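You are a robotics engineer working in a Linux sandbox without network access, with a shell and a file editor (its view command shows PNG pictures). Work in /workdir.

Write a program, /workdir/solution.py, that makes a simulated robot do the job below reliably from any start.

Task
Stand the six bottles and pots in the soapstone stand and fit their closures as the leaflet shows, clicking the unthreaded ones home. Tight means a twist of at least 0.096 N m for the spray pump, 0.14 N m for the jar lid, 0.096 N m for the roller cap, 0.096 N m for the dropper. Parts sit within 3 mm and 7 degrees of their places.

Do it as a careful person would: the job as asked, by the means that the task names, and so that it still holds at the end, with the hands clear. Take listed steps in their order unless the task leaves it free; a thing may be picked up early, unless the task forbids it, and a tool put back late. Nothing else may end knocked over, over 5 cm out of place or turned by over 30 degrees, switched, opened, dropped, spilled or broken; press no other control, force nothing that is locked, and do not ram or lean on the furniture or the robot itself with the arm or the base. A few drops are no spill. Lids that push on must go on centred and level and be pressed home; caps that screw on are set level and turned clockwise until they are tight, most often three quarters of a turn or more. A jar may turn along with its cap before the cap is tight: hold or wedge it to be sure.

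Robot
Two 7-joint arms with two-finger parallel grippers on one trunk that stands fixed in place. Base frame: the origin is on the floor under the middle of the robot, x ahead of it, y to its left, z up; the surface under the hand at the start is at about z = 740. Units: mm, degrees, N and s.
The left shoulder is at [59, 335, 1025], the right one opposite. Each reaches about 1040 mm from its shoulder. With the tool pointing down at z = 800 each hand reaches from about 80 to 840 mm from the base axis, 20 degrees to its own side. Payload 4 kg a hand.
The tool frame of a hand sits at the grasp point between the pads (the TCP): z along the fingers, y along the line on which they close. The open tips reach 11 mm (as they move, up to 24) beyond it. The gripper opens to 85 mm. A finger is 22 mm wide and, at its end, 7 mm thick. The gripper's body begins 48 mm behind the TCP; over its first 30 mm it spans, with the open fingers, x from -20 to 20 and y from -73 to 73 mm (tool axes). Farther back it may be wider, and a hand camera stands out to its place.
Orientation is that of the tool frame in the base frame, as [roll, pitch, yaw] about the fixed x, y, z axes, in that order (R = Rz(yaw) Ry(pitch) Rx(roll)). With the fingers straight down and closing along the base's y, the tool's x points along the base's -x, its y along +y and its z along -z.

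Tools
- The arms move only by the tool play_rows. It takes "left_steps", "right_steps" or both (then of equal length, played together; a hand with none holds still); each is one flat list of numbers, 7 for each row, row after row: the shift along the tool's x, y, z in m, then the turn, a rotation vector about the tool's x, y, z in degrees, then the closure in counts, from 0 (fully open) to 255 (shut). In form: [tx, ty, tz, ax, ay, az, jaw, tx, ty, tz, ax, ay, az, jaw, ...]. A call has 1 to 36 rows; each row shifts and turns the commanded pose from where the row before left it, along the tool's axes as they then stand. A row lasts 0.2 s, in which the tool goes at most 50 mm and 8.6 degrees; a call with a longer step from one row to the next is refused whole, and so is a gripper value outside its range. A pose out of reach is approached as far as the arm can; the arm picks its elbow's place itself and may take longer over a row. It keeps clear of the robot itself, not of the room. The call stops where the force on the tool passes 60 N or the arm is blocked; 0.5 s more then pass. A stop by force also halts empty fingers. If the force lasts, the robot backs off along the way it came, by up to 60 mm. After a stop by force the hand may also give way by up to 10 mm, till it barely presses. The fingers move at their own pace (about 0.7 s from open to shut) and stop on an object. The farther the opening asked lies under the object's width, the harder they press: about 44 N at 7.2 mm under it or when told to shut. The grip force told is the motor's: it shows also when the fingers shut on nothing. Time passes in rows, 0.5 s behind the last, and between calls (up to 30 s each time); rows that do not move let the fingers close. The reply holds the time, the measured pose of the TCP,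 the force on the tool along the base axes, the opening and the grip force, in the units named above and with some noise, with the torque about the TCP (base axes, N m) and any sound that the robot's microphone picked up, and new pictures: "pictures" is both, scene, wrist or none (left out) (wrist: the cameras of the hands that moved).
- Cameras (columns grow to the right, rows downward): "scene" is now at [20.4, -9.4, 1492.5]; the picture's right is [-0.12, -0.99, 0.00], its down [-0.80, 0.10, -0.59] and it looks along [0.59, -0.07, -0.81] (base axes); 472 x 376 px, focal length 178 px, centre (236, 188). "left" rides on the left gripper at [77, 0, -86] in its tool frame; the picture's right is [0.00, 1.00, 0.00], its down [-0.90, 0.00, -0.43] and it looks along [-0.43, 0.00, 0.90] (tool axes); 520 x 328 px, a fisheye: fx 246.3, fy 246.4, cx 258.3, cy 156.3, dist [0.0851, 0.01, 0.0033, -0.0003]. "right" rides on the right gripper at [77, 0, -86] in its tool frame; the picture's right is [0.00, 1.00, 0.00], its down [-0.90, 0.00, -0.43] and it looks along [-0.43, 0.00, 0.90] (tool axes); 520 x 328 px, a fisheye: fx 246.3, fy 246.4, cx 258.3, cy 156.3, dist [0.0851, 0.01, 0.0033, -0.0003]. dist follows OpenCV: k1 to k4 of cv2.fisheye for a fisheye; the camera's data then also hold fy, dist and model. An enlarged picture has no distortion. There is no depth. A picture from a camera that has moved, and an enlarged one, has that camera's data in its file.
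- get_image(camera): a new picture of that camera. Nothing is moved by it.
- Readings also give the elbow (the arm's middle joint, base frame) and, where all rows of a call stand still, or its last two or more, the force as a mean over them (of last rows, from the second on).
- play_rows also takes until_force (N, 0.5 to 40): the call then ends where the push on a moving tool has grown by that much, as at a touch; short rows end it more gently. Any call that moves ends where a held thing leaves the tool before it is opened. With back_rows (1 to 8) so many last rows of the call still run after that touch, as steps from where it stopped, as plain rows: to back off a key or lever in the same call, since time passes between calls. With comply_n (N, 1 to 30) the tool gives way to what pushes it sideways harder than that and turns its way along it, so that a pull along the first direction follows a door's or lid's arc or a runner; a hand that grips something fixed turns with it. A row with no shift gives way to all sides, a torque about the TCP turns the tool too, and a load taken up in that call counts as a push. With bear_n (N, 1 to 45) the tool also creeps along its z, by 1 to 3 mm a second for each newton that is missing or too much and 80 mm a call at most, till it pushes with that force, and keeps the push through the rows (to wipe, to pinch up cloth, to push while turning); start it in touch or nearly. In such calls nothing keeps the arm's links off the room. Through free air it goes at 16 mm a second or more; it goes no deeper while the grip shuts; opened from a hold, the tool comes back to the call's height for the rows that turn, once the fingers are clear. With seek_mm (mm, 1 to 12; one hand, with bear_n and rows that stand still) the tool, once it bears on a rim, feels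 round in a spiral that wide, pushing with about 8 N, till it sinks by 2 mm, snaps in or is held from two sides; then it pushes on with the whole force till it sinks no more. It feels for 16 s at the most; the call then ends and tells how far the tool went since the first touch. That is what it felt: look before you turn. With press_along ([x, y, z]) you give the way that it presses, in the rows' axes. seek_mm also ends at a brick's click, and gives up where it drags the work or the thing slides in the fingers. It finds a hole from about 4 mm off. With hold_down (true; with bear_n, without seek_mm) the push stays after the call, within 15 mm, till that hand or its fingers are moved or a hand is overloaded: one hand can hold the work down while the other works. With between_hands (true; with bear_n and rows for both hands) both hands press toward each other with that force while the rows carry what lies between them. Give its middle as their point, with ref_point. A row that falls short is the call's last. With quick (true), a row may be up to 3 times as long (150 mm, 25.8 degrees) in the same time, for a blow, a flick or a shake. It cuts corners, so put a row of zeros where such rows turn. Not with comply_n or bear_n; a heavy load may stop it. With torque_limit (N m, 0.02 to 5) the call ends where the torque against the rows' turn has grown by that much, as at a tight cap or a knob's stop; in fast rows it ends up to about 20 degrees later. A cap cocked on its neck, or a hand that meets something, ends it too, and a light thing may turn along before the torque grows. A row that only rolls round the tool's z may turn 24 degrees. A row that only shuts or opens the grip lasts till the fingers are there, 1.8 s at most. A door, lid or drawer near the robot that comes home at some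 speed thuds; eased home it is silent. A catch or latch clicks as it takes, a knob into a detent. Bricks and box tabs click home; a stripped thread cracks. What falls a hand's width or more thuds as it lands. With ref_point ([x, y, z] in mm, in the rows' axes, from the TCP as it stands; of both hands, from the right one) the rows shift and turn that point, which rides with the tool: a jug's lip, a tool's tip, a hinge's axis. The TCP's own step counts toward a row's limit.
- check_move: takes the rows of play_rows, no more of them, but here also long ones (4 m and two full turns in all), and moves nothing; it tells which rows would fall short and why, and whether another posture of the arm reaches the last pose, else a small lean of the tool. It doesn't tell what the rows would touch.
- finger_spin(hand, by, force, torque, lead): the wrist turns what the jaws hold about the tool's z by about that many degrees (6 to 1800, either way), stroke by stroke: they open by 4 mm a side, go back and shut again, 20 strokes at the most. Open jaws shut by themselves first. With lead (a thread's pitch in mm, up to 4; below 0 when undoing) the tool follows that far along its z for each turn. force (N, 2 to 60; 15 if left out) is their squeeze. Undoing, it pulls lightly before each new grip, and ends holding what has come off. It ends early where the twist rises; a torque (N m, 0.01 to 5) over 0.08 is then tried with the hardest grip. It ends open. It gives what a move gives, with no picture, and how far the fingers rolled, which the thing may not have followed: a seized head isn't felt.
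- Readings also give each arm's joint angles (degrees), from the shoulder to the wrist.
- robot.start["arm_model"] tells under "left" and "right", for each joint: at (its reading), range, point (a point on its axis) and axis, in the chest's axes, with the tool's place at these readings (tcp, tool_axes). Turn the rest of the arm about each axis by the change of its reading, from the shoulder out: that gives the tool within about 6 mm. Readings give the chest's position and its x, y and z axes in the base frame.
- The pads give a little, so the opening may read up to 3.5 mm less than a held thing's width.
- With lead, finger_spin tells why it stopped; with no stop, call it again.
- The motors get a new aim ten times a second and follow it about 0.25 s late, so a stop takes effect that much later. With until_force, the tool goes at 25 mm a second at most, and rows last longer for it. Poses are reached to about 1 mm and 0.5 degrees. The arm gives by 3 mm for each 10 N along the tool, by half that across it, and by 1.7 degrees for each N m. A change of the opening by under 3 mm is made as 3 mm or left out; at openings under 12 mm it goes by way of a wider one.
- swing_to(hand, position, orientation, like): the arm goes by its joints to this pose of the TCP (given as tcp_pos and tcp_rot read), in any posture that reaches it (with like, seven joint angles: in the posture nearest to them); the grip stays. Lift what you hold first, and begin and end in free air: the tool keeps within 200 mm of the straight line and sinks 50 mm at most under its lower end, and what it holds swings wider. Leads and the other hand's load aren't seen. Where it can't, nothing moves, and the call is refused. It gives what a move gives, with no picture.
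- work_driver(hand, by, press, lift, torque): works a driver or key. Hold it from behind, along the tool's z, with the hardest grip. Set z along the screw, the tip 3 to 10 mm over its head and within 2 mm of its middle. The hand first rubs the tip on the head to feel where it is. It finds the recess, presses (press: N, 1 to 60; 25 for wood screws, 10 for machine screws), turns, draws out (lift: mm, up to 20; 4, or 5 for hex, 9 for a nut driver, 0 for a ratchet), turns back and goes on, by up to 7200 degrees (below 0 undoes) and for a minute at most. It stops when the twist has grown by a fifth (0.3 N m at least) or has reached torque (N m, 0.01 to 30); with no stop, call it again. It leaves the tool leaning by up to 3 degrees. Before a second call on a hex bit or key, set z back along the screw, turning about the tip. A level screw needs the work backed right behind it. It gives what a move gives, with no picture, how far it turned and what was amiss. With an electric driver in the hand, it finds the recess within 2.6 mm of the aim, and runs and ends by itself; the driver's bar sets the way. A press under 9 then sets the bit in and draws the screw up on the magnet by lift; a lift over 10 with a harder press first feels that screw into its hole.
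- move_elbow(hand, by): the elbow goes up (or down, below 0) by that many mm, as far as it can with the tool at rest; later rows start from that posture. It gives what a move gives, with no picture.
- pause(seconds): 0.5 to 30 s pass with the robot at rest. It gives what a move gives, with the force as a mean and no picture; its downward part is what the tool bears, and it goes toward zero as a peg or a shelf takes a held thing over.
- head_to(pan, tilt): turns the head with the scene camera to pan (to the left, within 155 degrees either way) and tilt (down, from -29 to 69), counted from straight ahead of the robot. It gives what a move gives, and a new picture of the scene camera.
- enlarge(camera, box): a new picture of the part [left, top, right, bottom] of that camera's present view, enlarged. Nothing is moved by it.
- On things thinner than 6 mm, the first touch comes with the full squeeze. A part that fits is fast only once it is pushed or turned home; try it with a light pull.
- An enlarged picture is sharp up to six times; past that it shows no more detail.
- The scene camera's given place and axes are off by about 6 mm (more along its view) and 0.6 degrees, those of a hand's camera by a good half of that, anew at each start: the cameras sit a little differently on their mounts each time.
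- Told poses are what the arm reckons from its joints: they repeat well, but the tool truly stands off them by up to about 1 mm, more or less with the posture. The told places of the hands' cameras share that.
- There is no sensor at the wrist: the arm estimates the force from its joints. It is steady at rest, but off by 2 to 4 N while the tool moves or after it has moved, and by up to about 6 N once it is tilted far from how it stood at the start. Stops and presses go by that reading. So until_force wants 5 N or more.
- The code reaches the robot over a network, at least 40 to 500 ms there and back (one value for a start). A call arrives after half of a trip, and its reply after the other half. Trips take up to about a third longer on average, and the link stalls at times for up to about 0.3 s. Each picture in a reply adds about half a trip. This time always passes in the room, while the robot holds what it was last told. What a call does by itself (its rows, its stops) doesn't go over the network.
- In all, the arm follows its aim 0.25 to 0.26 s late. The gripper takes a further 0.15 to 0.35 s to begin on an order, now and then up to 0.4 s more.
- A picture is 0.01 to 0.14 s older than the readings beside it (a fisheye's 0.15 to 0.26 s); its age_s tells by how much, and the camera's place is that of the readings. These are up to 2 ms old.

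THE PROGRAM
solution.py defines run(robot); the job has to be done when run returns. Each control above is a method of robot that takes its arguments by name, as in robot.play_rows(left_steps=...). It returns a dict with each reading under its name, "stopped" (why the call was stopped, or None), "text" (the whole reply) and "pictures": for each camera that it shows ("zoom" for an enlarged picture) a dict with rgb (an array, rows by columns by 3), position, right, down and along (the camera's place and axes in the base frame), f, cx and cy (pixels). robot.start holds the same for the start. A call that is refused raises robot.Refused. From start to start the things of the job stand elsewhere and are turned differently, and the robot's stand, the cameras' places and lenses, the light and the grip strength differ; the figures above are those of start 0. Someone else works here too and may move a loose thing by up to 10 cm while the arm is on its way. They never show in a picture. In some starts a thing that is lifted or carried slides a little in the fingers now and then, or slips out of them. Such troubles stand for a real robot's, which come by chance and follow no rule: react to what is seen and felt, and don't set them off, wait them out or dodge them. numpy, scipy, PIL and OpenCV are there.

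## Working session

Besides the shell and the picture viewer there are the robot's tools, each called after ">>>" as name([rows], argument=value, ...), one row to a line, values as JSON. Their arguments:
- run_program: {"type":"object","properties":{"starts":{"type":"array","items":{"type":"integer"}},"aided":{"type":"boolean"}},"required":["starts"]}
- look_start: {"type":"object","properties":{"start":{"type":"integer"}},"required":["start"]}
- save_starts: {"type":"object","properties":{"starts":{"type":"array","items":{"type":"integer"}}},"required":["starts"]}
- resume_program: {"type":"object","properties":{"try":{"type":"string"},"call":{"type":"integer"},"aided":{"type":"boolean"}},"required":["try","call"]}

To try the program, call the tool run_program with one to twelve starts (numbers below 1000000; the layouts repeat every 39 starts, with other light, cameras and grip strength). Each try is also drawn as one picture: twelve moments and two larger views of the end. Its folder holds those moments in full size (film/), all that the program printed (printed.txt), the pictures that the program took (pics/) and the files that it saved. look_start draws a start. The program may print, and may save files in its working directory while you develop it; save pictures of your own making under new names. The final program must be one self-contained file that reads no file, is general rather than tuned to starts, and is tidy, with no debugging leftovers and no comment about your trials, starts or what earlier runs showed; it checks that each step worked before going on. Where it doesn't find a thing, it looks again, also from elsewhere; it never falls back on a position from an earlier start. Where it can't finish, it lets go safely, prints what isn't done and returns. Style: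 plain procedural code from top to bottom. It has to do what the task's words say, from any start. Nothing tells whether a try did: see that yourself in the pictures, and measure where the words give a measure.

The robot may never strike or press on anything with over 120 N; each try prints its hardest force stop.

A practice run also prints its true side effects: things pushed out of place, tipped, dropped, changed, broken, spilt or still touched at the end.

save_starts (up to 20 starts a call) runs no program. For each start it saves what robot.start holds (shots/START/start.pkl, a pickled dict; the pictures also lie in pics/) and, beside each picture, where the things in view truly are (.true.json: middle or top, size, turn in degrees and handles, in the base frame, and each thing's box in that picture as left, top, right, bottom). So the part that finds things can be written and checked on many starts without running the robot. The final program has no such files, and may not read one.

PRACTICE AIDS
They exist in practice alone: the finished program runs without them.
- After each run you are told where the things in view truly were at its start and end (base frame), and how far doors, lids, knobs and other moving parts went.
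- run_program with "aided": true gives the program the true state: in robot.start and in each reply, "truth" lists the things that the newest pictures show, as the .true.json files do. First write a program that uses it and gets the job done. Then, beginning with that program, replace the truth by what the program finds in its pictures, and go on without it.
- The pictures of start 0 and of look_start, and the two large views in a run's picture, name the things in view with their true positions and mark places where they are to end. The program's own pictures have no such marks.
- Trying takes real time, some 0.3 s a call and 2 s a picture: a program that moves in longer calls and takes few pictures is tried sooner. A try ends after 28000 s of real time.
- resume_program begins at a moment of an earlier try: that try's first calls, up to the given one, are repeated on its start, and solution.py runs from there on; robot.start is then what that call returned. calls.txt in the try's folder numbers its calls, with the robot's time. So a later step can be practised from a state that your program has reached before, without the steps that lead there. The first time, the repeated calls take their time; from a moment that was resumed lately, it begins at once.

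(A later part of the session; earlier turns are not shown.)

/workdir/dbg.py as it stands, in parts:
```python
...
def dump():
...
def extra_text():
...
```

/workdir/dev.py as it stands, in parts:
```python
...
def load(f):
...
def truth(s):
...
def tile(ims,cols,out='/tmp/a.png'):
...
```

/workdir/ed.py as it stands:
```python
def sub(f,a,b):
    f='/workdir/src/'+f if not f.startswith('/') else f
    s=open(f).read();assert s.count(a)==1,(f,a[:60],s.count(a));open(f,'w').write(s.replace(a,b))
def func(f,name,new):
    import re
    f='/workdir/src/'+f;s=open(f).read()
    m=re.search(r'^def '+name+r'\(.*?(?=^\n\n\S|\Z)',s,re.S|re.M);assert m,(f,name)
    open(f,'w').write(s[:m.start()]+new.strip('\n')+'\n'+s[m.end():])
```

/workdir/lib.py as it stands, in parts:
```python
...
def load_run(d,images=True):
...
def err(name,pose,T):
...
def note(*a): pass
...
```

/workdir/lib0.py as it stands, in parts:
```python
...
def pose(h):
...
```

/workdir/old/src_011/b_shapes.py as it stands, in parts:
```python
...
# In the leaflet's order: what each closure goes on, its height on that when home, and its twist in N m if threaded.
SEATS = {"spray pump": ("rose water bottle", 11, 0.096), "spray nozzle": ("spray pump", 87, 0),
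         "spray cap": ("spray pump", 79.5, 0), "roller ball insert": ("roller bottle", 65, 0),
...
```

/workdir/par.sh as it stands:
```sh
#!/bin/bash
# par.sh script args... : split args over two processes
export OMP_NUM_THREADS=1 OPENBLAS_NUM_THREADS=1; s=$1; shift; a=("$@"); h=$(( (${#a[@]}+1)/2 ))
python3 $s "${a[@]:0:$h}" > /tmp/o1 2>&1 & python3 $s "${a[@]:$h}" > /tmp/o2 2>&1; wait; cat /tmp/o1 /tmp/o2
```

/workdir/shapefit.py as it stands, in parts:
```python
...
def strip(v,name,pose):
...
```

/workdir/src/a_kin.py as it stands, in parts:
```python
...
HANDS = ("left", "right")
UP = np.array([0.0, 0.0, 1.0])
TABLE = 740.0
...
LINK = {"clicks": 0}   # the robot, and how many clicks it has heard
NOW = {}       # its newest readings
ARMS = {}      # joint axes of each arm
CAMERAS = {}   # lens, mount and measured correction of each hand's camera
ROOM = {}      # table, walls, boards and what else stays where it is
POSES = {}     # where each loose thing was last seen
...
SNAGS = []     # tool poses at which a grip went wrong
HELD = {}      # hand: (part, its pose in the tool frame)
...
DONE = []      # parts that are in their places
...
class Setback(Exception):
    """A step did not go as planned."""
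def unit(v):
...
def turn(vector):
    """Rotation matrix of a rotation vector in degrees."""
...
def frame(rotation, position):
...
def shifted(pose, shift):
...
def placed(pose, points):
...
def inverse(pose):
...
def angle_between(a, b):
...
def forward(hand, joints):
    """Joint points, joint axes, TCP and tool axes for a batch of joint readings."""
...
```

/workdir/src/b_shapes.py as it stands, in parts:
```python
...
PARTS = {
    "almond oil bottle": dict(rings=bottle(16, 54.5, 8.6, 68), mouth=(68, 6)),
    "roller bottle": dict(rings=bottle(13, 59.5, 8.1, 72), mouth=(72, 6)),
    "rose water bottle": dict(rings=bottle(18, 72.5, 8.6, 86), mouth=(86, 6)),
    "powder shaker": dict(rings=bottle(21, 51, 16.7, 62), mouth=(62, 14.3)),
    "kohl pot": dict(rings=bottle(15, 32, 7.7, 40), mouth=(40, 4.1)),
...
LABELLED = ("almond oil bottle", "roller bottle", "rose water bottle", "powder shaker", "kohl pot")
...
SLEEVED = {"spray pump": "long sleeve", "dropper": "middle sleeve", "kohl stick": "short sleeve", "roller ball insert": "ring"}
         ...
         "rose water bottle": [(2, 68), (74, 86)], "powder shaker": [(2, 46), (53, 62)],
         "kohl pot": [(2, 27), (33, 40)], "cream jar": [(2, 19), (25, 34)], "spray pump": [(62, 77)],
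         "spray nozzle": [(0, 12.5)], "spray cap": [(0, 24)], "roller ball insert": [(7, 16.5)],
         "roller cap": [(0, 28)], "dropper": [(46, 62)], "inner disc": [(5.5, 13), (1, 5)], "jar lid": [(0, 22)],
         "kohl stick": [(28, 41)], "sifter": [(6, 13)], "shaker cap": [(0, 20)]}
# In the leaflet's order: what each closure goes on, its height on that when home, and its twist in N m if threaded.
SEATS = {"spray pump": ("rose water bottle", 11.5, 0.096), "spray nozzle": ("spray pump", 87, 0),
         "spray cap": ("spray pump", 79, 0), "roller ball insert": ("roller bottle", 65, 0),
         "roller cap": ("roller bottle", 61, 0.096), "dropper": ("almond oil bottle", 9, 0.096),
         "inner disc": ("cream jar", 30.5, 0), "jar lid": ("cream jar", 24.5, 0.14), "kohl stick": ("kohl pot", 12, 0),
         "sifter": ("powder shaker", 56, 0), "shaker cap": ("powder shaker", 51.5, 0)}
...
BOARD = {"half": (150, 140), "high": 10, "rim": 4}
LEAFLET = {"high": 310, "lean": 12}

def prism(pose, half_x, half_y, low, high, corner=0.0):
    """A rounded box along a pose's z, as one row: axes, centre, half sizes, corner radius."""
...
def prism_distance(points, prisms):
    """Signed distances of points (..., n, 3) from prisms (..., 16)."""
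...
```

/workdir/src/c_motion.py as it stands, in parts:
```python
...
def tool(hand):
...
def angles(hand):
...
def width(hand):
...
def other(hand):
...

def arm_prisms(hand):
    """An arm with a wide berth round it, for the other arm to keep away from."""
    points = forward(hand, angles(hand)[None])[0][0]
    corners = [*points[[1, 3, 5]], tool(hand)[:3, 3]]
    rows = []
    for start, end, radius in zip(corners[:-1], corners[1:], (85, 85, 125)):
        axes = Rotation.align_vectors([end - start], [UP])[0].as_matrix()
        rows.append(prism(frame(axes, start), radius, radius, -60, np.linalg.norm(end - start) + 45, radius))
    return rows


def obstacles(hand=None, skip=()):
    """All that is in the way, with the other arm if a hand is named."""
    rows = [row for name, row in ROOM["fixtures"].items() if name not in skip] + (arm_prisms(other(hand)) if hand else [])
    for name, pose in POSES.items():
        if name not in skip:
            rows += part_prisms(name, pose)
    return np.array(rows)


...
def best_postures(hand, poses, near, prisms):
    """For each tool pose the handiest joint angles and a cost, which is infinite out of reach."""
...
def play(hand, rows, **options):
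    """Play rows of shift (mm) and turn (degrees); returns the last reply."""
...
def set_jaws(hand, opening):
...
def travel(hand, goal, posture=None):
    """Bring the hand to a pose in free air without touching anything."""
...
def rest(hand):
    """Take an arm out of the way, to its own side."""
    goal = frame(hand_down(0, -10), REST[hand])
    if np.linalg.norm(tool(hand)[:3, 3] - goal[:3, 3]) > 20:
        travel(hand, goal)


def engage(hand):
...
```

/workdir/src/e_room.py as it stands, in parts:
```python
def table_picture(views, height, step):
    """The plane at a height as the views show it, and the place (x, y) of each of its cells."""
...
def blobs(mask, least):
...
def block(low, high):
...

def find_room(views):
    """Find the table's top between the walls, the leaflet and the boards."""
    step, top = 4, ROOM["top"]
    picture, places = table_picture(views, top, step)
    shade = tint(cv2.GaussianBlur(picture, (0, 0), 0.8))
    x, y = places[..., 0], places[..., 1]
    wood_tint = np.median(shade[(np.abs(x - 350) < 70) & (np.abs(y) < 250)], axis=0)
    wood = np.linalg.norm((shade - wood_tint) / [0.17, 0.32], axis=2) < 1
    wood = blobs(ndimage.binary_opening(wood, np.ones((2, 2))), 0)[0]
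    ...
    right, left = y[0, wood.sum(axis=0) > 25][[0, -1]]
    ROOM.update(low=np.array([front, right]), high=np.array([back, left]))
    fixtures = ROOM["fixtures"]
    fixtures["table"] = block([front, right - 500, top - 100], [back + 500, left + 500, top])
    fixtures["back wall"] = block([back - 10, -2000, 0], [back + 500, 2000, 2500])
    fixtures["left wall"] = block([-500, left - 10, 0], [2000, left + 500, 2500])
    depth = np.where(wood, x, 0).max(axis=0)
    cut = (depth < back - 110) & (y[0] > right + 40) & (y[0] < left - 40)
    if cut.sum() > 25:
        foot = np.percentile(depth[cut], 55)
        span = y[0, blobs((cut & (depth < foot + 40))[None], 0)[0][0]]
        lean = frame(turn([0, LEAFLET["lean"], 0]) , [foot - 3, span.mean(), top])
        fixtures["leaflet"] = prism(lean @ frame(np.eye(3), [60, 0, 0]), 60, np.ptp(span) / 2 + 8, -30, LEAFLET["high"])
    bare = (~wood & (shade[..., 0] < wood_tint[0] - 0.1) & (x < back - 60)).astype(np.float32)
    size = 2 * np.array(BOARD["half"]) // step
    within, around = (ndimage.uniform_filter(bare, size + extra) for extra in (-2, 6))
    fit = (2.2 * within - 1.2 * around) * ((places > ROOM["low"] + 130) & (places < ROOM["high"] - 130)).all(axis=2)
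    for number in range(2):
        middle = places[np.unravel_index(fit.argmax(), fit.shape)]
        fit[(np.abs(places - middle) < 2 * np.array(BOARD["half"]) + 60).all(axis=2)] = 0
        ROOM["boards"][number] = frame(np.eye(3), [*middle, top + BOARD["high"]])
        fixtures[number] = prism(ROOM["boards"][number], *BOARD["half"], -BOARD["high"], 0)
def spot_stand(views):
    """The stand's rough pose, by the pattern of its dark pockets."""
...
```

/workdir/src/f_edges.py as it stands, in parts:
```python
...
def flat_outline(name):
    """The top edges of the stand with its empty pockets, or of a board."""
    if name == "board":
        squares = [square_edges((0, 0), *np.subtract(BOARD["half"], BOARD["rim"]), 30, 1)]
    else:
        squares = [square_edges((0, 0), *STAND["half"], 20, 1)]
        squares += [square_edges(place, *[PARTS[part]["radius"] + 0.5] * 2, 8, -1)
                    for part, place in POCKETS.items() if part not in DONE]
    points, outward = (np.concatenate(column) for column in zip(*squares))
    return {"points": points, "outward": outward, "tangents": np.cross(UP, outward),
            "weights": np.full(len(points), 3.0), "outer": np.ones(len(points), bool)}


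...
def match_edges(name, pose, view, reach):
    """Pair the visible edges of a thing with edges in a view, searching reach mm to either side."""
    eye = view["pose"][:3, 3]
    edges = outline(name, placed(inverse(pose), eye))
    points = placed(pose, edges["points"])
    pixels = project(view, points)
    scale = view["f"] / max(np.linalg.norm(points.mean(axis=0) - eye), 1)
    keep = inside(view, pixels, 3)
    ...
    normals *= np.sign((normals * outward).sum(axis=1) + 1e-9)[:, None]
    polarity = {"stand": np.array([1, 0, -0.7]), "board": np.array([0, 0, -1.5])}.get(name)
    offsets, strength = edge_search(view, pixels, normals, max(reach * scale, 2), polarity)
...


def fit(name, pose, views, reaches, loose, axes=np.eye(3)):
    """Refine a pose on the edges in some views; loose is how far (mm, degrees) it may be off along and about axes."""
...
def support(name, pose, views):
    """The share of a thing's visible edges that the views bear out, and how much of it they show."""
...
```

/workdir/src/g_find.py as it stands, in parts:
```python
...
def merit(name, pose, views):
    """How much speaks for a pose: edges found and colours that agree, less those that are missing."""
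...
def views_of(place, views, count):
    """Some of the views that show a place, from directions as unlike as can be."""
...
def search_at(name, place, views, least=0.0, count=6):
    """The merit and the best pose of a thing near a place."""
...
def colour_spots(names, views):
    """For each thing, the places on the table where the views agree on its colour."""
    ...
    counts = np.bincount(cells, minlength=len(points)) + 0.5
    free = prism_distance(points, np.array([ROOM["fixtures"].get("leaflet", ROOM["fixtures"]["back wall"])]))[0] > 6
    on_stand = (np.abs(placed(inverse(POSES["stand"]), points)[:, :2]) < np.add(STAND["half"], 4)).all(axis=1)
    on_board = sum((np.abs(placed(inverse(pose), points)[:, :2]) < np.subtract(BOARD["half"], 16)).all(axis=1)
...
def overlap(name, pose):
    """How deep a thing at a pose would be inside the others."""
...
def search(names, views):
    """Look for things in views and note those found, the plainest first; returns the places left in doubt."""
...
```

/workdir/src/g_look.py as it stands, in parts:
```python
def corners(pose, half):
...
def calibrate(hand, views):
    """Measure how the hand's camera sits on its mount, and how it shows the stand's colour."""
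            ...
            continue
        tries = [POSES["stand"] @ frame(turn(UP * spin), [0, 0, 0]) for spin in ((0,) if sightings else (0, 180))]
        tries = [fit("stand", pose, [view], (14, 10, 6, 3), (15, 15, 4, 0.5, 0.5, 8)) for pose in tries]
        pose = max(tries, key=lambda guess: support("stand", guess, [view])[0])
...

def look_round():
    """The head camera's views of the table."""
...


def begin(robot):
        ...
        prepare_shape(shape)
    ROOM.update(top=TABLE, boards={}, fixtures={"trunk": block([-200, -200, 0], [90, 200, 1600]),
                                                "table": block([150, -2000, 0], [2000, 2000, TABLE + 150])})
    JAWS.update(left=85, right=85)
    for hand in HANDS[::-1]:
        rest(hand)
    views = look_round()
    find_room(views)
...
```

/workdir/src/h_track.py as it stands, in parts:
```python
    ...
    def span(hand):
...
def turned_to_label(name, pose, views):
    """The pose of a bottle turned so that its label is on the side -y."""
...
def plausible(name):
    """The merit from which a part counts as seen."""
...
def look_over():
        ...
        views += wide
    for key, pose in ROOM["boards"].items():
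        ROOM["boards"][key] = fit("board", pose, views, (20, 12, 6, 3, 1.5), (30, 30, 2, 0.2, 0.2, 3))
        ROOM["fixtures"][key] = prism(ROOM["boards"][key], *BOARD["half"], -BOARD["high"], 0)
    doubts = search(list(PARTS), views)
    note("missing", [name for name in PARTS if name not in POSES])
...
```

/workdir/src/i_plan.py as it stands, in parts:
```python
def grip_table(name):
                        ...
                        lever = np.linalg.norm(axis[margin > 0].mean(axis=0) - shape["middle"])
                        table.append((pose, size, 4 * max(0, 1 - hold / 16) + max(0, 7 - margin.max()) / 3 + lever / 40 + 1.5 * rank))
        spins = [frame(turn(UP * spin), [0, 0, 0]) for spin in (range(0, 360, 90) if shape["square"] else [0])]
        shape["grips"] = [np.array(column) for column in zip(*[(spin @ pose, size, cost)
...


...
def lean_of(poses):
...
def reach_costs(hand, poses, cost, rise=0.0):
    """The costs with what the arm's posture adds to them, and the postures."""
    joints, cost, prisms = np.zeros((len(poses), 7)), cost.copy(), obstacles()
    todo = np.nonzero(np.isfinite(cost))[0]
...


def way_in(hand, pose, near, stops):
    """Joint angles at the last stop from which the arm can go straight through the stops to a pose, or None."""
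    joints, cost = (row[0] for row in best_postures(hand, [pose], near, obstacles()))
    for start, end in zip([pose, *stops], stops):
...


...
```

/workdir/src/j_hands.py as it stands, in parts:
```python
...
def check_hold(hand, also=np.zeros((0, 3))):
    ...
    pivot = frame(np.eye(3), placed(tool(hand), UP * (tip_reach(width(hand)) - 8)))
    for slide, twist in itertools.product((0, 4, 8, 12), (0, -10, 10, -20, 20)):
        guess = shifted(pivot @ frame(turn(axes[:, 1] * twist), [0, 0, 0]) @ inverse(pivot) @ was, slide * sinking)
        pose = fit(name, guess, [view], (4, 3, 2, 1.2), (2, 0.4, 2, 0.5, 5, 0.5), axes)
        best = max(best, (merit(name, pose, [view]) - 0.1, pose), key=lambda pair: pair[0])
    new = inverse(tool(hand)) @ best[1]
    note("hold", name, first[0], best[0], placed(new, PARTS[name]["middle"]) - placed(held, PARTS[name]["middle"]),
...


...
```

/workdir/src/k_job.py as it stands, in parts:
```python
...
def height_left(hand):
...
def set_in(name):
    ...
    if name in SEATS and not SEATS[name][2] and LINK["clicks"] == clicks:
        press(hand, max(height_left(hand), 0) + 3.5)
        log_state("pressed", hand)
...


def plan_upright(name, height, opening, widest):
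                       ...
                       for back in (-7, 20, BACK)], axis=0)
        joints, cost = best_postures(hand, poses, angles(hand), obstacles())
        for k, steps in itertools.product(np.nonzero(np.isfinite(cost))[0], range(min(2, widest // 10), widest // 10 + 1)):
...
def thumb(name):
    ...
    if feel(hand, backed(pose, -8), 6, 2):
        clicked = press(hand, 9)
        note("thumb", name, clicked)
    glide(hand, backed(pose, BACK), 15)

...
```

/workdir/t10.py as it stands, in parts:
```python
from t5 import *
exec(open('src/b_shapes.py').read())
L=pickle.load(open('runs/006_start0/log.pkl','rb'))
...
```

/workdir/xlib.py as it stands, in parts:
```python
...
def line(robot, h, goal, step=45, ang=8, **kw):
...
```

View /tmp/a.png

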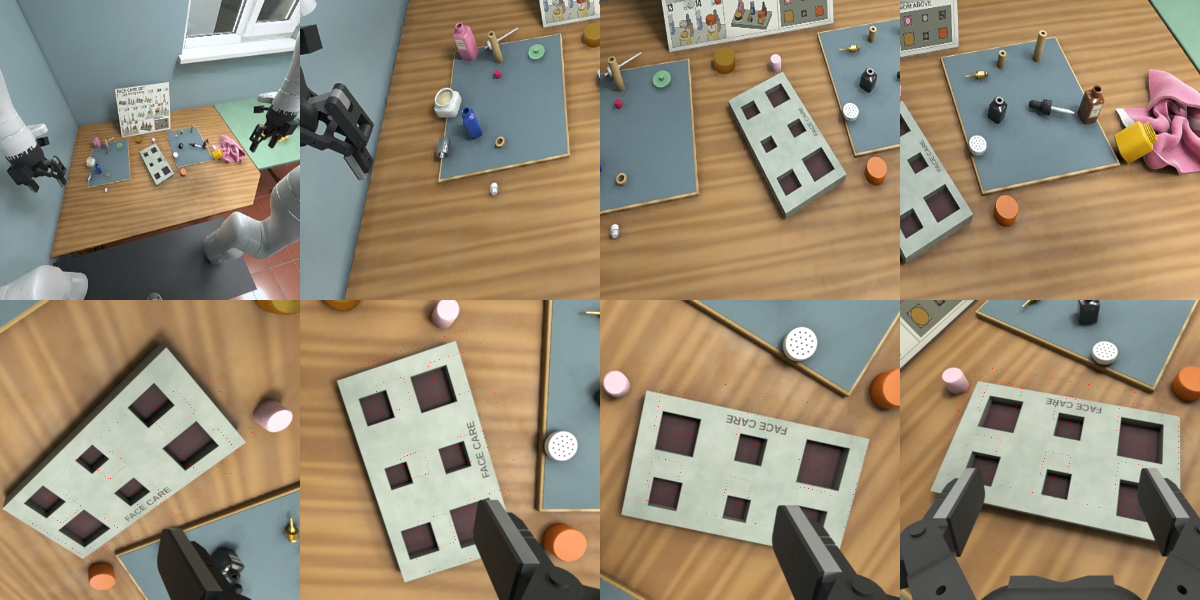

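```bash
cd /workdir && python3 - <<'E'
exec(open('ed.py').read())
sub('g_look.py','''        tries = [POSES["stand"] @ frame(turn(UP * spin), [0, 0, 0]) for spin in ((0,) if sightings else (0, 180))]
''','''        seeds = [(0, 0, 0)] if sightings else itertools.product((0, 180), (0, -18, 18), (0, -18, 18))
        tries = [POSES["stand"] @ frame(turn(UP * spin), [x, y, 0]) for spin, x, y in seeds]
''')
sub('b_shapes.py','LEAFLET = {"high": 310, "lean": 12}','LEAFLET = {"half": 210, "high": 310, "lean": 12}')
sub('e_room.py','''        lean = frame(turn([0, LEAFLET["lean"], 0]) , [foot - 3, span.mean(), top])
        fixtures["leaflet"] = prism(lean @ frame(np.eye(3), [60, 0, 0]), 60, np.ptp(span) / 2 + 8, -30, LEAFLET["high"])
''','''        note_leaflet(frame(np.eye(3), [foot, span.mean(), top]), 20)
''')
sub('e_room.py','''def find_room(views):''','''def note_leaflet(foot, margin):
    ROOM["leaflet"] = foot
    face = foot @ frame(turn([0, LEAFLET["lean"], 0]), [0, 0, 0]) @ frame(np.eye(3), [60, 0, 0])
    ROOM["fixtures"]["leaflet"] = prism(face, 60 + margin, LEAFLET["half"] + margin, -30, LEAFLET["high"])


def find_room(views):''')
sub('f_edges.py','''    """The top edges of the stand with its empty pockets, or of a board."""
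    if name == "board":
''','''    """The top edges of the stand with its empty pockets or of a board, or the leaflet's lower edges."""
    if name == "leaflet":
        side = np.linspace(4, 60, 20)[:, None] * (turn([0, LEAFLET["lean"], 0]) @ UP)
        foot = np.linspace(-0.95, 0.95, 80)[:, None] * [0, LEAFLET["half"], 0]
        points = np.r_[foot, side + [0, LEAFLET["half"], 0], side - [0, LEAFLET["half"], 0]]
        outward = np.repeat([[-1, 0, 0], [0, 1, 0], [0, -1, 0]], [80, 20, 20], axis=0)
        return {"points": points, "outward": outward, "tangents": np.cross(outward, side[0] / 4 + [1, 0, 0]),
                "weights": np.full(len(points), 3.0), "outer": np.ones(len(points), bool)}
    if name == "board":
''')
sub('f_edges.py','''np.cross(outward, side[0] / 4 + [1, 0, 0]),''','''np.repeat(unit([foot[0], side[0]]), [80, 40], axis=0),''')
sub('f_edges.py','''"board": np.array([0, 0, -1.5])}''','''"board": np.array([0, 0, -1.5]),
                "leaflet": np.array([0.3, -0.7, -1])}''')
sub('h_track.py','''    for key, pose in ROOM["boards"].items():
        ROOM["boards"][key] = fit("board", pose, views, (20, 12, 6, 3, 1.5), (30, 30, 2, 0.2, 0.2, 3))
        ROOM["fixtures"][key] = prism(ROOM["boards"][key], *BOARD["half"], -BOARD["high"], 0)
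''','''    measure_room(views)
''')
sub('g_look.py','''def look_round():''','''def measure_room(views):
    """Correct by the hands' views where the boards and the leaflet are."""
    drift = np.zeros(3)
    for key, rough in ROOM["boards"].items():
        ROOM["boards"][key] = fit("board", rough, views, (30, 20, 12, 6, 3, 1.5), (30, 30, 2, 0.2, 0.2, 3))
        ROOM["fixtures"][key] = prism(ROOM["boards"][key], *BOARD["half"], -BOARD["high"], 0)
        drift[:2] += (ROOM["boards"][key] - rough)[:2, 3] / 2
    if "leaflet" in ROOM:
        foot = fit("leaflet", shifted(ROOM["leaflet"], drift), views, (30, 20, 12, 6, 3, 1.5), (30, 30, 0.1, 0.05, 0.05, 2))
        note_leaflet(foot, 1 if support("leaflet", foot, views)[0] > 0.5 else 12)


def look_round():''')
E
cat > t46.py <<'E'
exec(open('lib.py').read())
import os
for d in sys.argv[1:]:
    s=int(d);d=[x for x in glob.glob(f'runs/01[0567]_start{s}') if os.path.exists(x+'/log.pkl')][-1][5:]
    L=load_run(d);V=L['views'];st=POSES['stand'];POSES.clear();ROOM['fixtures'].pop('leaflet',0)
    find_room(V[:4]);POSES['stand']=spot_stand(V[:4])[1];T=truth(s);e0=POSES['stand'][:2,3]-T['soapstone stand']['centre'][:2]
    W=[]
    for h in HANDS:
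        A=[v for v in V[:66] if v['hand']==h and v['tag'] in('cal','survey')]
        if not A: continue
        CAMERAS[h]['fix']=np.eye(4)
        for v in A: v['pose']=v['told']
        calibrate(h,A);W+=A[7:]
    l0=ROOM['leaflet'][:2,3];measure_room(W);l=ROOM['leaflet'];b=np.array([p[:2,3] for p in ROOM['boards'].values()])
    print(s,'head err',e0.round(),'leaf moved',(l[:2,3]-l0).round(),'sup %.2f'%support('leaflet',l,W)[0],'rel',(l[:2,3]-b.mean(0)).round(1),'yaw %.1f'%np.degrees(l[1,0]),'boards',(b[0]-b[1]).round(1),['%.2f'%support('board',p,W)[0] for p in ROOM['boards'].values()],flush=True)
    F=search(list(PARTS),W);out=[]
    for n in PARTS:
        if n in POSES:
            vs=views_of(placed(POSES[n],PARTS[n]['middle']),W,5);m=merit(n,POSES[n],vs);e=err(n,POSES[n],T)
            if n in LABELLED: POSES[n]=turned_to_label(n,POSES[n],vs)
            if m<.22 or (e is not None and (abs(e[:2]).max()>3 or abs(e[3])>7)): out.append(f'  {n} {m:.2f} {e.round() if e is not None else POSES[n][:3,3].round()}')
        else: out.append(f'  {n} MISSING {T.get(n,{}).get("centre")} {[p[:3,3].round().tolist() for k,p in F if k==n][:2]}')
    if out: print('\n'.join(out),flush=True)
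    pickle.dump(dict(POSES=dict(POSES),ROOM=dict(ROOM),ARMS=dict(ARMS),CAMERAS=dict(CAMERAS),NOW={k:v for k,v in NOW.items() if k!='pictures'},doubts=F),open(f'found/{s}.pkl','wb'))
E
mkdir -p found; time ./par.sh t46.py 8 27 21 33 2 0 3 10
```

```text
8 head err [ 13. -18.] leaf moved [-18.  19.] sup 0.43 rel [175.5  -2.1] yaw 0.1 boards [ -7.5 603.2] ['0.83', '0.95']
  almond oil bottle MISSING [564.0, -530.0, 784.0] []
  powder shaker MISSING [483.0, -584.0, 775.0] []
  kohl pot 0.18 [ 1.  3. -1.  6.]
  dropper MISSING [587.0, -459.0, 763.0] [[1030.0, -157.0, 742.0], [966.0, -260.0, 830.0]]
  middle sleeve MISSING None []
  short sleeve MISSING None []
27 head err [-22.   1.] leaf moved [28.  0.] sup 0.34 rel [172.5  -0.7] yaw 0.0 boards [ -0.1 599.2] ['0.69', '0.73']
21 head err [9. 0.] leaf moved [-12.   1.] sup 0.38 rel [177.4 -14. ] yaw 0.1 boards [   1.8 -612.3] ['0.67', '0.72']
  roller cap MISSING [471.0, 244.0, 752.0] [[1014.0, 58.0, 752.0], [449.0, -406.0, 752.0]]
  sifter MISSING [464.0, -408.0, 747.0] [[464.0, 249.0, 754.0]]
33 head err [  6. -12.] leaf moved [-5. 16.] sup 0.36 rel [177.6   0.4] yaw 0.2 boards [ 10. 602.] ['0.72', '0.79']
  roller cap 0.21 [ 0.  1. -0. -0.]
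  dropper MISSING [757.0, -404.0, 763.0] [[782.0, -440.0, 750.0]]
2 head err [1. 2.] leaf moved [-2. -1.] sup 0.32 rel [172.7  -1.7] yaw 0.2 boards [  0.1 600.1] ['0.80', '0.86']
  shaker cap MISSING None []
0 head err [-5. -2.] leaf moved [6. 3.] sup 0.26 rel [172.9  -0.6] yaw -0.0 boards [  0.7 600.1] ['0.73', '0.81']
  roller bottle 0.00 [-1. -1. -0. -0.]
3 head err [-1. -2.] leaf moved [2. 2.] sup 0.29 rel [173.3  -1.3] yaw 0.1 boards [   0.5 -599.4] ['0.69', '0.65']
  roller cap 0.12 [-1. -1.  1.  0.]
  sifter 0.51 [0. 1. 0. 9.]
10 head err [ 0. -5.] leaf moved [4. 5.] sup 0.38 rel [174.4 -18.9] yaw -0.0 boards [   0.6 -611.4] ['0.85', '0.86']
  roller cap 0.00 [ 451. -634.  -10.    0.]
real	3m59.078s
user	6m17.502s
sys	0m1.297s
```

```bash
cd /workdir && cat >> lib.py <<'E'
def found(s):
    D=pickle.load(open(f'/workdir/found/{s}.pkl','rb'))
    for k in('POSES','ROOM','ARMS','CAMERAS','NOW'): g=globals()[k];g.clear();g.update(D[k])
    DONE.clear();HELD.clear();SNAGS.clear();return D
def survey_views(s):
    import os
    d=[x for x in sorted(glob.glob(f'/workdir/runs/01[0567]_start{s}')) if os.path.exists(x+'/log.pkl')][-1].split('/')[-1]
    V=load_run(d)['views'];found(s);W=[]
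    for h in HANDS:
        A=[v for v in V[:66] if v['hand']==h and v['tag'] in('cal','survey')][7:]
        for v in A: v['pose']=v['told']@CAMERAS[h]['fix']
        W+=A
    return W
E
python3 - <<'E'
exec(open('lib.py').read())
ims=[]
for s in (21,33):
    W=survey_views(s);pic,pl=table_picture(W,750,1.5)
    P=lambda p:(int((p[1]+1100)/1.5),int((p[0]-100)/1.5))
    for b in ROOM['boards'].values():
        c=corners(b,BOARD['half'])[[0,1,3,2]];cv2.polylines(pic,[np.array([P(p) for p in c])],True,(255,0,0),1);print(b[:3,3],np.degrees(b[1,0]))
    l=ROOM['leaflet'];cv2.line(pic,P(placed(l,[0,-210,0])),P(placed(l,[0,210,0])),(0,255,0),1)
    ims.append(pic[170:560,280:1060][::-1,::-1])
tile(ims,1)
E
```

```text
[ 663.79 -361.3   748.26] 0.07072933879510278
[661.96 251.02 750.96] 0.49644677955291344
[662.18 238.59 749.94] -0.0384492006008459
[ 652.16 -363.37  750.17] -1.404390453483395
```

View /tmp/a.png

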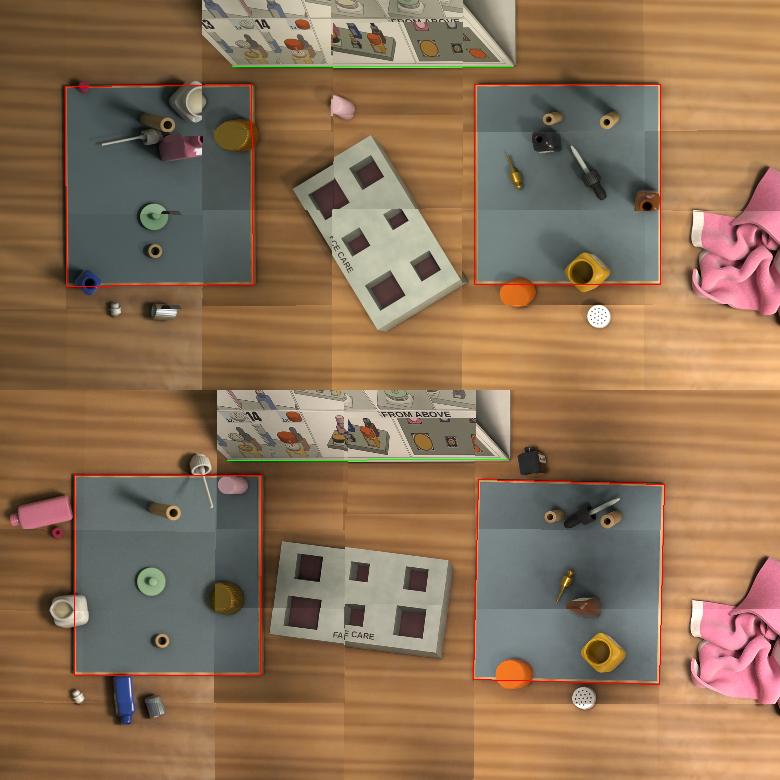

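```bash
cd /workdir && python3 - <<'E'
exec(open('ed.py').read())
sub('g_look.py','(30, 30, 2, 0.2, 0.2, 3))','(30, 30, 0.1, 0.03, 0.03, 3))')
sub('g_look.py','1 if support("leaflet", foot, views)[0] > 0.5 else 12','2 if support("leaflet", foot, views)[0] > 0.15 else 12')
exec(open('lib.py').read())
W=survey_views(21);print(ROOM['low'],ROOM['high'],len(W))
S=colour_spots(['sifter','roller cap'],W)
for n in S:
    print(n,[p.tolist() for p in S[n][:5]])
for n,p in (('sifter',[464,-408]),('roller cap',[471,244])):
    sc,po=search_at(n,np.array(p),W);print(n,sc,po[:3,3],overlap(n,po))
print({n:p[:3,3].round().tolist() for n,p in POSES.items() if np.linalg.norm(p[:2,3]-[464,-408])<60 or np.linalg.norm(p[:2,3]-[471,244])<60})
for s,n,c in((0,'roller bottle',None),(10,'roller cap',None)):
    W=survey_views(s);print(s,ROOM['low'],ROOM['high'],POSES[n][:3,3],truth(s)[n]['centre'],overlap(n,POSES[n]))
    print({k:p[:3,3].round().tolist() for k,p in POSES.items() if np.linalg.norm(p[:2,3]-POSES[n][:2,3])<50})
E
```

```text
[ 236 -776] [1044  532] 48
sifter [[1004, -95], [1001, -224], [1001, 22], [998, -263], [998, -41]]
roller cap [[1010, -167], [470, 238], [467, -404], [1013, -50], [1013, -35]]
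sifter 0.6313663573339314 [ 465.57 -409.28  736.98] -25.35899541339274
roller cap 0.19241617234078237 [471.94 259.68 752.97] -46.773385567406045
{}
0 [ 160 -828] [972 484] [445.77 207.3  752.97] [411.0, 208.0, 753.0] -48.72147077113992
{'roller bottle': [446.0, 207.0, 753.0]}
10 [ 228 -784] [1028  524] [ 993.34 -280.03  751.8 ] [557.0, 352.0, 762.0] -174.6519951020744
{'roller cap': [993.0, -280.0, 752.0]}
```

```bash
cd /workdir && python3 - <<'E'
exec(open('ed.py').read())
sub('g_find.py','''    free = prism_distance(points, np.array([ROOM["fixtures"].get("leaflet", ROOM["fixtures"]["back wall"])]))[0] > 6
''','''    behind, aside, _ = placed(inverse(ROOM["leaflet"]), points).T
    free = (behind < 0) | (np.abs(aside) > LEAFLET["half"] + 0.6 * behind)
''')
sub('e_room.py','''    if cut.sum() > 25:
        foot = np.percentile(depth[cut], 55)
        span = y[0, blobs((cut & (depth < foot + 40))[None], 0)[0][0]]
        note_leaflet(frame(np.eye(3), [foot, span.mean(), top]), 20)
''','''    if cut.sum() < 25:
        raise Setback("the leaflet is not in view")
    foot = np.percentile(depth[cut], 55)
    span = y[0, blobs((cut & (depth < foot + 40))[None], 0)[0][0]]
    note_leaflet(frame(np.eye(3), [foot, span.mean(), top]), 20)
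''')
sub('g_look.py','''    if "leaflet" in ROOM:
        foot = fit("leaflet", shifted(ROOM["leaflet"], drift), views, (30, 20, 12, 6, 3, 1.5), (30, 30, 0.1, 0.05, 0.05, 2))
        note_leaflet(''','''    foot = fit("leaflet", shifted(ROOM["leaflet"], drift), views, (30, 20, 12, 6, 3, 1.5), (30, 30, 0.1, 0.05, 0.05, 2))
    note_leaflet(''')
E
time ./par.sh t46.py 1 2 4 5 7 11 12 13 15 16 17 0 3 6 9 10 14 18 19 21 27 30 33 | sed -E 's/head err.*sup/sup/' | cut -c1-150
```

```text
1 sup 0.43 rel [167.5  19. ] yaw 0.3 boards [   0.1 -598.8] ['0.78', '0.78']
  rose water bottle MISSING [819.0, 130.0, 760.0] [[777.0, 141.0, 760.0], [457.0, -605.0, 773.0]]
2 sup 0.32 rel [172.7  -1.6] yaw 0.2 boards [  0.2 600.2] ['0.78', '0.84']
  shaker cap MISSING None []
4 sup 0.40 rel [170.7   2.5] yaw 0.1 boards [   3.4 -605.1] ['0.90', '0.86']
  spray nozzle 0.54 [-0.  1.  0. -7.]
5 sup 0.38 rel [181.7  15.7] yaw 0.4 boards [  -9.6 -594.1] ['0.80', '0.64']
  roller cap 0.12 [-2. -0.  0.  0.]
7 sup 0.38 rel [179.6  15.8] yaw -1.3 boards [-10.9 607.9] ['0.80', '0.72']
11 sup 0.34 rel [172.1  -1.1] yaw -1.4 boards [ -0.6 600.7] ['0.74', '0.84']
12 sup 0.34 rel [169.7  -8. ] yaw -0.0 boards [   5.3 -585. ] ['0.68', '0.79']
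13 sup 0.40 rel [173.7  14.9] yaw -0.8 boards [   0.6 -599.2] ['0.85', '0.65']
15 sup 0.38 rel [172.1  -0.6] yaw 0.0 boards [ -0.5 599.5] ['0.80', '0.81']
16 sup 0.36 rel [173.2  -0.7] yaw 0.0 boards [   2.4 -600.3] ['0.67', '0.80']
17 sup 0.34 rel [173.2  -0.3] yaw 0.2 boards [  0.4 599.7] ['0.65', '0.82']
  roller cap 0.12 [ 0.  1.  0. -0.]
0 sup 0.26 rel [172.9  -0.6] yaw -0.0 boards [  0.7 600.1] ['0.72', '0.78']
  roller bottle 0.00 [-1. -1. -0. -0.]
3 sup 0.29 rel [173.2  -1.3] yaw 0.1 boards [   0.4 -599.6] ['0.67', '0.60']
  roller cap MISSING [547.0, 101.0, 762.0] [[533.0, 95.0, 763.0], [795.0, 94.0, 752.0]]
  sifter 0.51 [0. 1. 0. 9.]
6 sup 0.31 rel [171.9 -13.9] yaw -0.1 boards [ -0.8 599.4] ['0.84', '0.80']
9 sup 0.39 rel [180.1  30.5] yaw 0.0 boards [ -0.  600.1] ['0.84', '0.81']
10 sup 0.38 rel [174.4 -18.9] yaw -0.0 boards [   0.6 -611.4] ['0.83', '0.84']
  roller cap 0.20 [ 1.  1.  0. -0.]
14 sup 0.34 rel [170.1   1.7] yaw -0.1 boards [  4.7 597.1] ['0.66', '0.67']
  spray pump MISSING [717.0, 205.0, 800.0] [[783.0, -313.0, 763.0]]
  roller cap 0.13 [ 0.  0. -0. -0.]
  long sleeve MISSING None [[717.0, 205.0, 750.0]]
18 sup 0.31 rel [171.9  53.5] yaw -1.2 boards [  0.8 600.8] ['0.70', '0.82']
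  roller cap 0.17 [ 2.  2.  2. -0.]
19 sup 0.37 rel [178.6  13.4] yaw -0.4 boards [  -1.6 -600. ] ['0.69', '0.71']
  shaker cap MISSING None []
21 sup 0.38 rel [177.4 -13.7] yaw 0.1 boards [   1.4 -613. ] ['0.51', '0.68']
  roller cap MISSING [471.0, 244.0, 752.0] [[851.0, 130.0, 752.0], [473.0, 231.0, 751.0]]
27 sup 0.34 rel [172.5  -0.8] yaw 0.0 boards [  0. 599.] ['0.66', '0.70']
30 sup 0.30 rel [175.8  -2.3] yaw 1.0 boards [   0.6 -600.2] ['0.84', '0.74']
  roller cap 0.17 [-1.  0.  0.  0.]
33 sup 0.36 rel [177.6   0.4] yaw 0.2 boards [ 10.  601.9] ['0.71', '0.77']
  roller cap 0.21 [ 0.  1. -0. -0.]
  dropper MISSING [757.0, -404.0, 763.0] [[782.0, -440.0, 751.0]]
real	8m8.074s
user	15m3.900s
sys	0m1.635s
```

```bash
cd /workdir && python3 - <<'E'
exec(open('ed.py').read())
# berths
func('c_motion.py','arm_prisms','''
def note_berth(hand):
    """Note where an arm stands, with a wide berth round it for the other arm to keep away from."""
    points = forward(hand, angles(hand)[None])[0][0]
    corners = [*points[[1, 3, 5]], tool(hand)[:3, 3]]
    rows = ROOM["berths"][hand] = []
    for start, end, radius in zip(corners[:-1], corners[1:], (85, 85, 125)):
        axes = Rotation.align_vectors([end - start], [UP])[0].as_matrix()
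        rows.append(prism(frame(axes, start), radius, radius, -60, np.linalg.norm(end - start) + 45, radius))
''')
sub('c_motion.py','''with the other arm if a hand is named."""''','''with the other arm at its rest if a hand is named."""''')
sub('c_motion.py','(arm_prisms(other(hand)) if hand else [])','(ROOM["berths"][other(hand)] if hand else [])')
sub('c_motion.py','''        travel(hand, goal)
''','''        travel(hand, goal)
        note_berth(hand)
''')
sub('g_look.py','ROOM.update(top=TABLE, boards={}, fixtures={"trunk": block([-200, -200, 0], [90, 200, 1600]),\n                                                "table"','ROOM.update(top=TABLE, boards={}, berths={}, fixtures={"trunk": block([-200, -200, 0], [90, 200, 1600]),\n                                                           "table"')
sub('g_look.py','''    for hand in HANDS[::-1]:
        rest(hand)
''','''    note_berth("left")
    for hand in HANDS[::-1]:
        rest(hand)
''')
sub('i_plan.py','cost.copy(), obstacles()','cost.copy(), obstacles(hand)')
sub('i_plan.py','best_postures(hand, [pose], near, obstacles())','best_postures(hand, [pose], near, obstacles(hand))')
sub('k_job.py','best_postures(hand, poses, angles(hand), obstacles())','best_postures(hand, poses, angles(hand), obstacles(hand))')
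# press
func('k_job.py','press','''
def press(hand, most, depth):
    """Push straight down, harder step by step up to a force, until it clicks or has sunk by some depth."""
    start, clicks, size = tool(hand), LINK["clicks"], width(hand)
    for force in (9, 15, 22, 30, 38, 45):
        if force > most or LINK["clicks"] > clicks or start[2, 3] - tool(hand)[2, 3] > depth:
            break
        if hand in HELD and force == 22:
            set_jaws(hand, max(size - 8, 0))
        play(hand, np.zeros((3, 6)), bear_n=force, press_along=(-tool(hand)[2, :3]).tolist())
        note("  press", force, tool(hand)[:3, 3] - start[:3, 3], np.array(NOW[hand + "_wrist_force"]), LINK["clicks"] - clicks, extra_text())
''')
sub('k_job.py','press(hand, max(height_left(hand), 0) + 3.5)','press(hand, 45 if lean_of(tool(hand)) < 25 else 15, max(height_left(hand), 0) + 3.5)')
sub('k_job.py','''        clicked = press(hand, 9)
        note("thumb", name, clicked)
''','''        press(hand, 45, 9)
''')
sub('b_shapes.py','''"spray pump": ("rose water bottle", 11.5, 0.096)''','''"spray pump": ("rose water bottle", 11, 0.096)''')
sub('b_shapes.py','''"inner disc": ("cream jar", 30.5, 0), "jar lid": ("cream jar", 24.5, 0.14)''','''"inner disc": ("cream jar", 30, 0), "jar lid": ("cream jar", 25, 0.14)''')
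sub('b_shapes.py','"spray pump": [(62, 77)]','"spray pump": [(62, 77), (79.5, 85)]')
sub('b_shapes.py','"dropper": [(46, 62)]','"dropper": [(46, 62), (68, 84), (12, 44)]')
sub('i_plan.py','lever / 40 + 1.5 * rank))','lever / 40\n                                      + rank * (9 if name in SLEEVED else 1.5)))')
# hold check
sub('j_hands.py','''(0, 4, 8, 12), (0, -10, 10, -20, 20))''','''(0, 4, 8, 12), (0, -8, 8))''')
sub('j_hands.py','''        pose = fit(name, guess, [view], (4, 3, 2, 1.2), (2, 0.4, 2, 0.5, 5, 0.5), axes)
        best = max(best, (merit(name, pose, [view]) - 0.1, pose), key=lambda pair: pair[0])
''','''        pose = fit(name, guess, [view], (4, 3, 2, 1.2), (2, 0.4, 2, 0.5, 3, 0.5), axes)
        score = merit(name, pose, [view]) - 0.1 - 0.012 * angle_between(pose[:3, 2], was[:3, 2])
        if score > max(best[0], plausible(name)):
            best = (score, pose)
''')
E
grep -n "hold " runs/014_start{0,3,9,21}/notes.txt | sed -E 's/^runs.014_start//; s/.notes.txt:[0-9]+:/ /; s/ [0-9]+s v[0-9]+ hold//; s/\[ +/[/g; s/ +/ /g' | python3 -c "
import sys,re
import numpy as np
n=0
for l in sys.stdin:
    n+=1
    a=[np.array(x.split(),float) for x in re.findall(r'\[([^]]*)\]',l)]
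    if np.abs(a[0]).max()>1.5 or np.abs(a[1]).max()>2.5: print(l.strip()[:120])
print(n)"
```

```text
0 919 kohl pot -0.03 0.32 [0.5 -0.06 3.89] [0.01 -1.18 -0. ] 29.90
9 223 roller bottle 0.14 0.35 [2.85 0.32 1.48] [0.22 -3.29 -0.06] 25.90
9 391 cream jar 0.51 0.53 [-0.4 0.16 0.88] [-0.02 -5.52 0.03] 41.30
9 880 roller ball insert 0.16 0.29 [2.29 -0.2 -0.09] [-0. 8.98 -0.01] 15.70
21 525 roller ball insert 0.02 0.10 [-1.44 0.42 1. ] [-0.01 -18.82 0.02] 16.30
21 635 roller cap -0.31 0.27 [-1.48 0. -4.07] [0. -5.12 -0. ] 23.60
21 780 roller cap 0.11 0.11 [-1.63 -0.12 -0.91] [0.06 -1.67 0.01] 23.60
206
```

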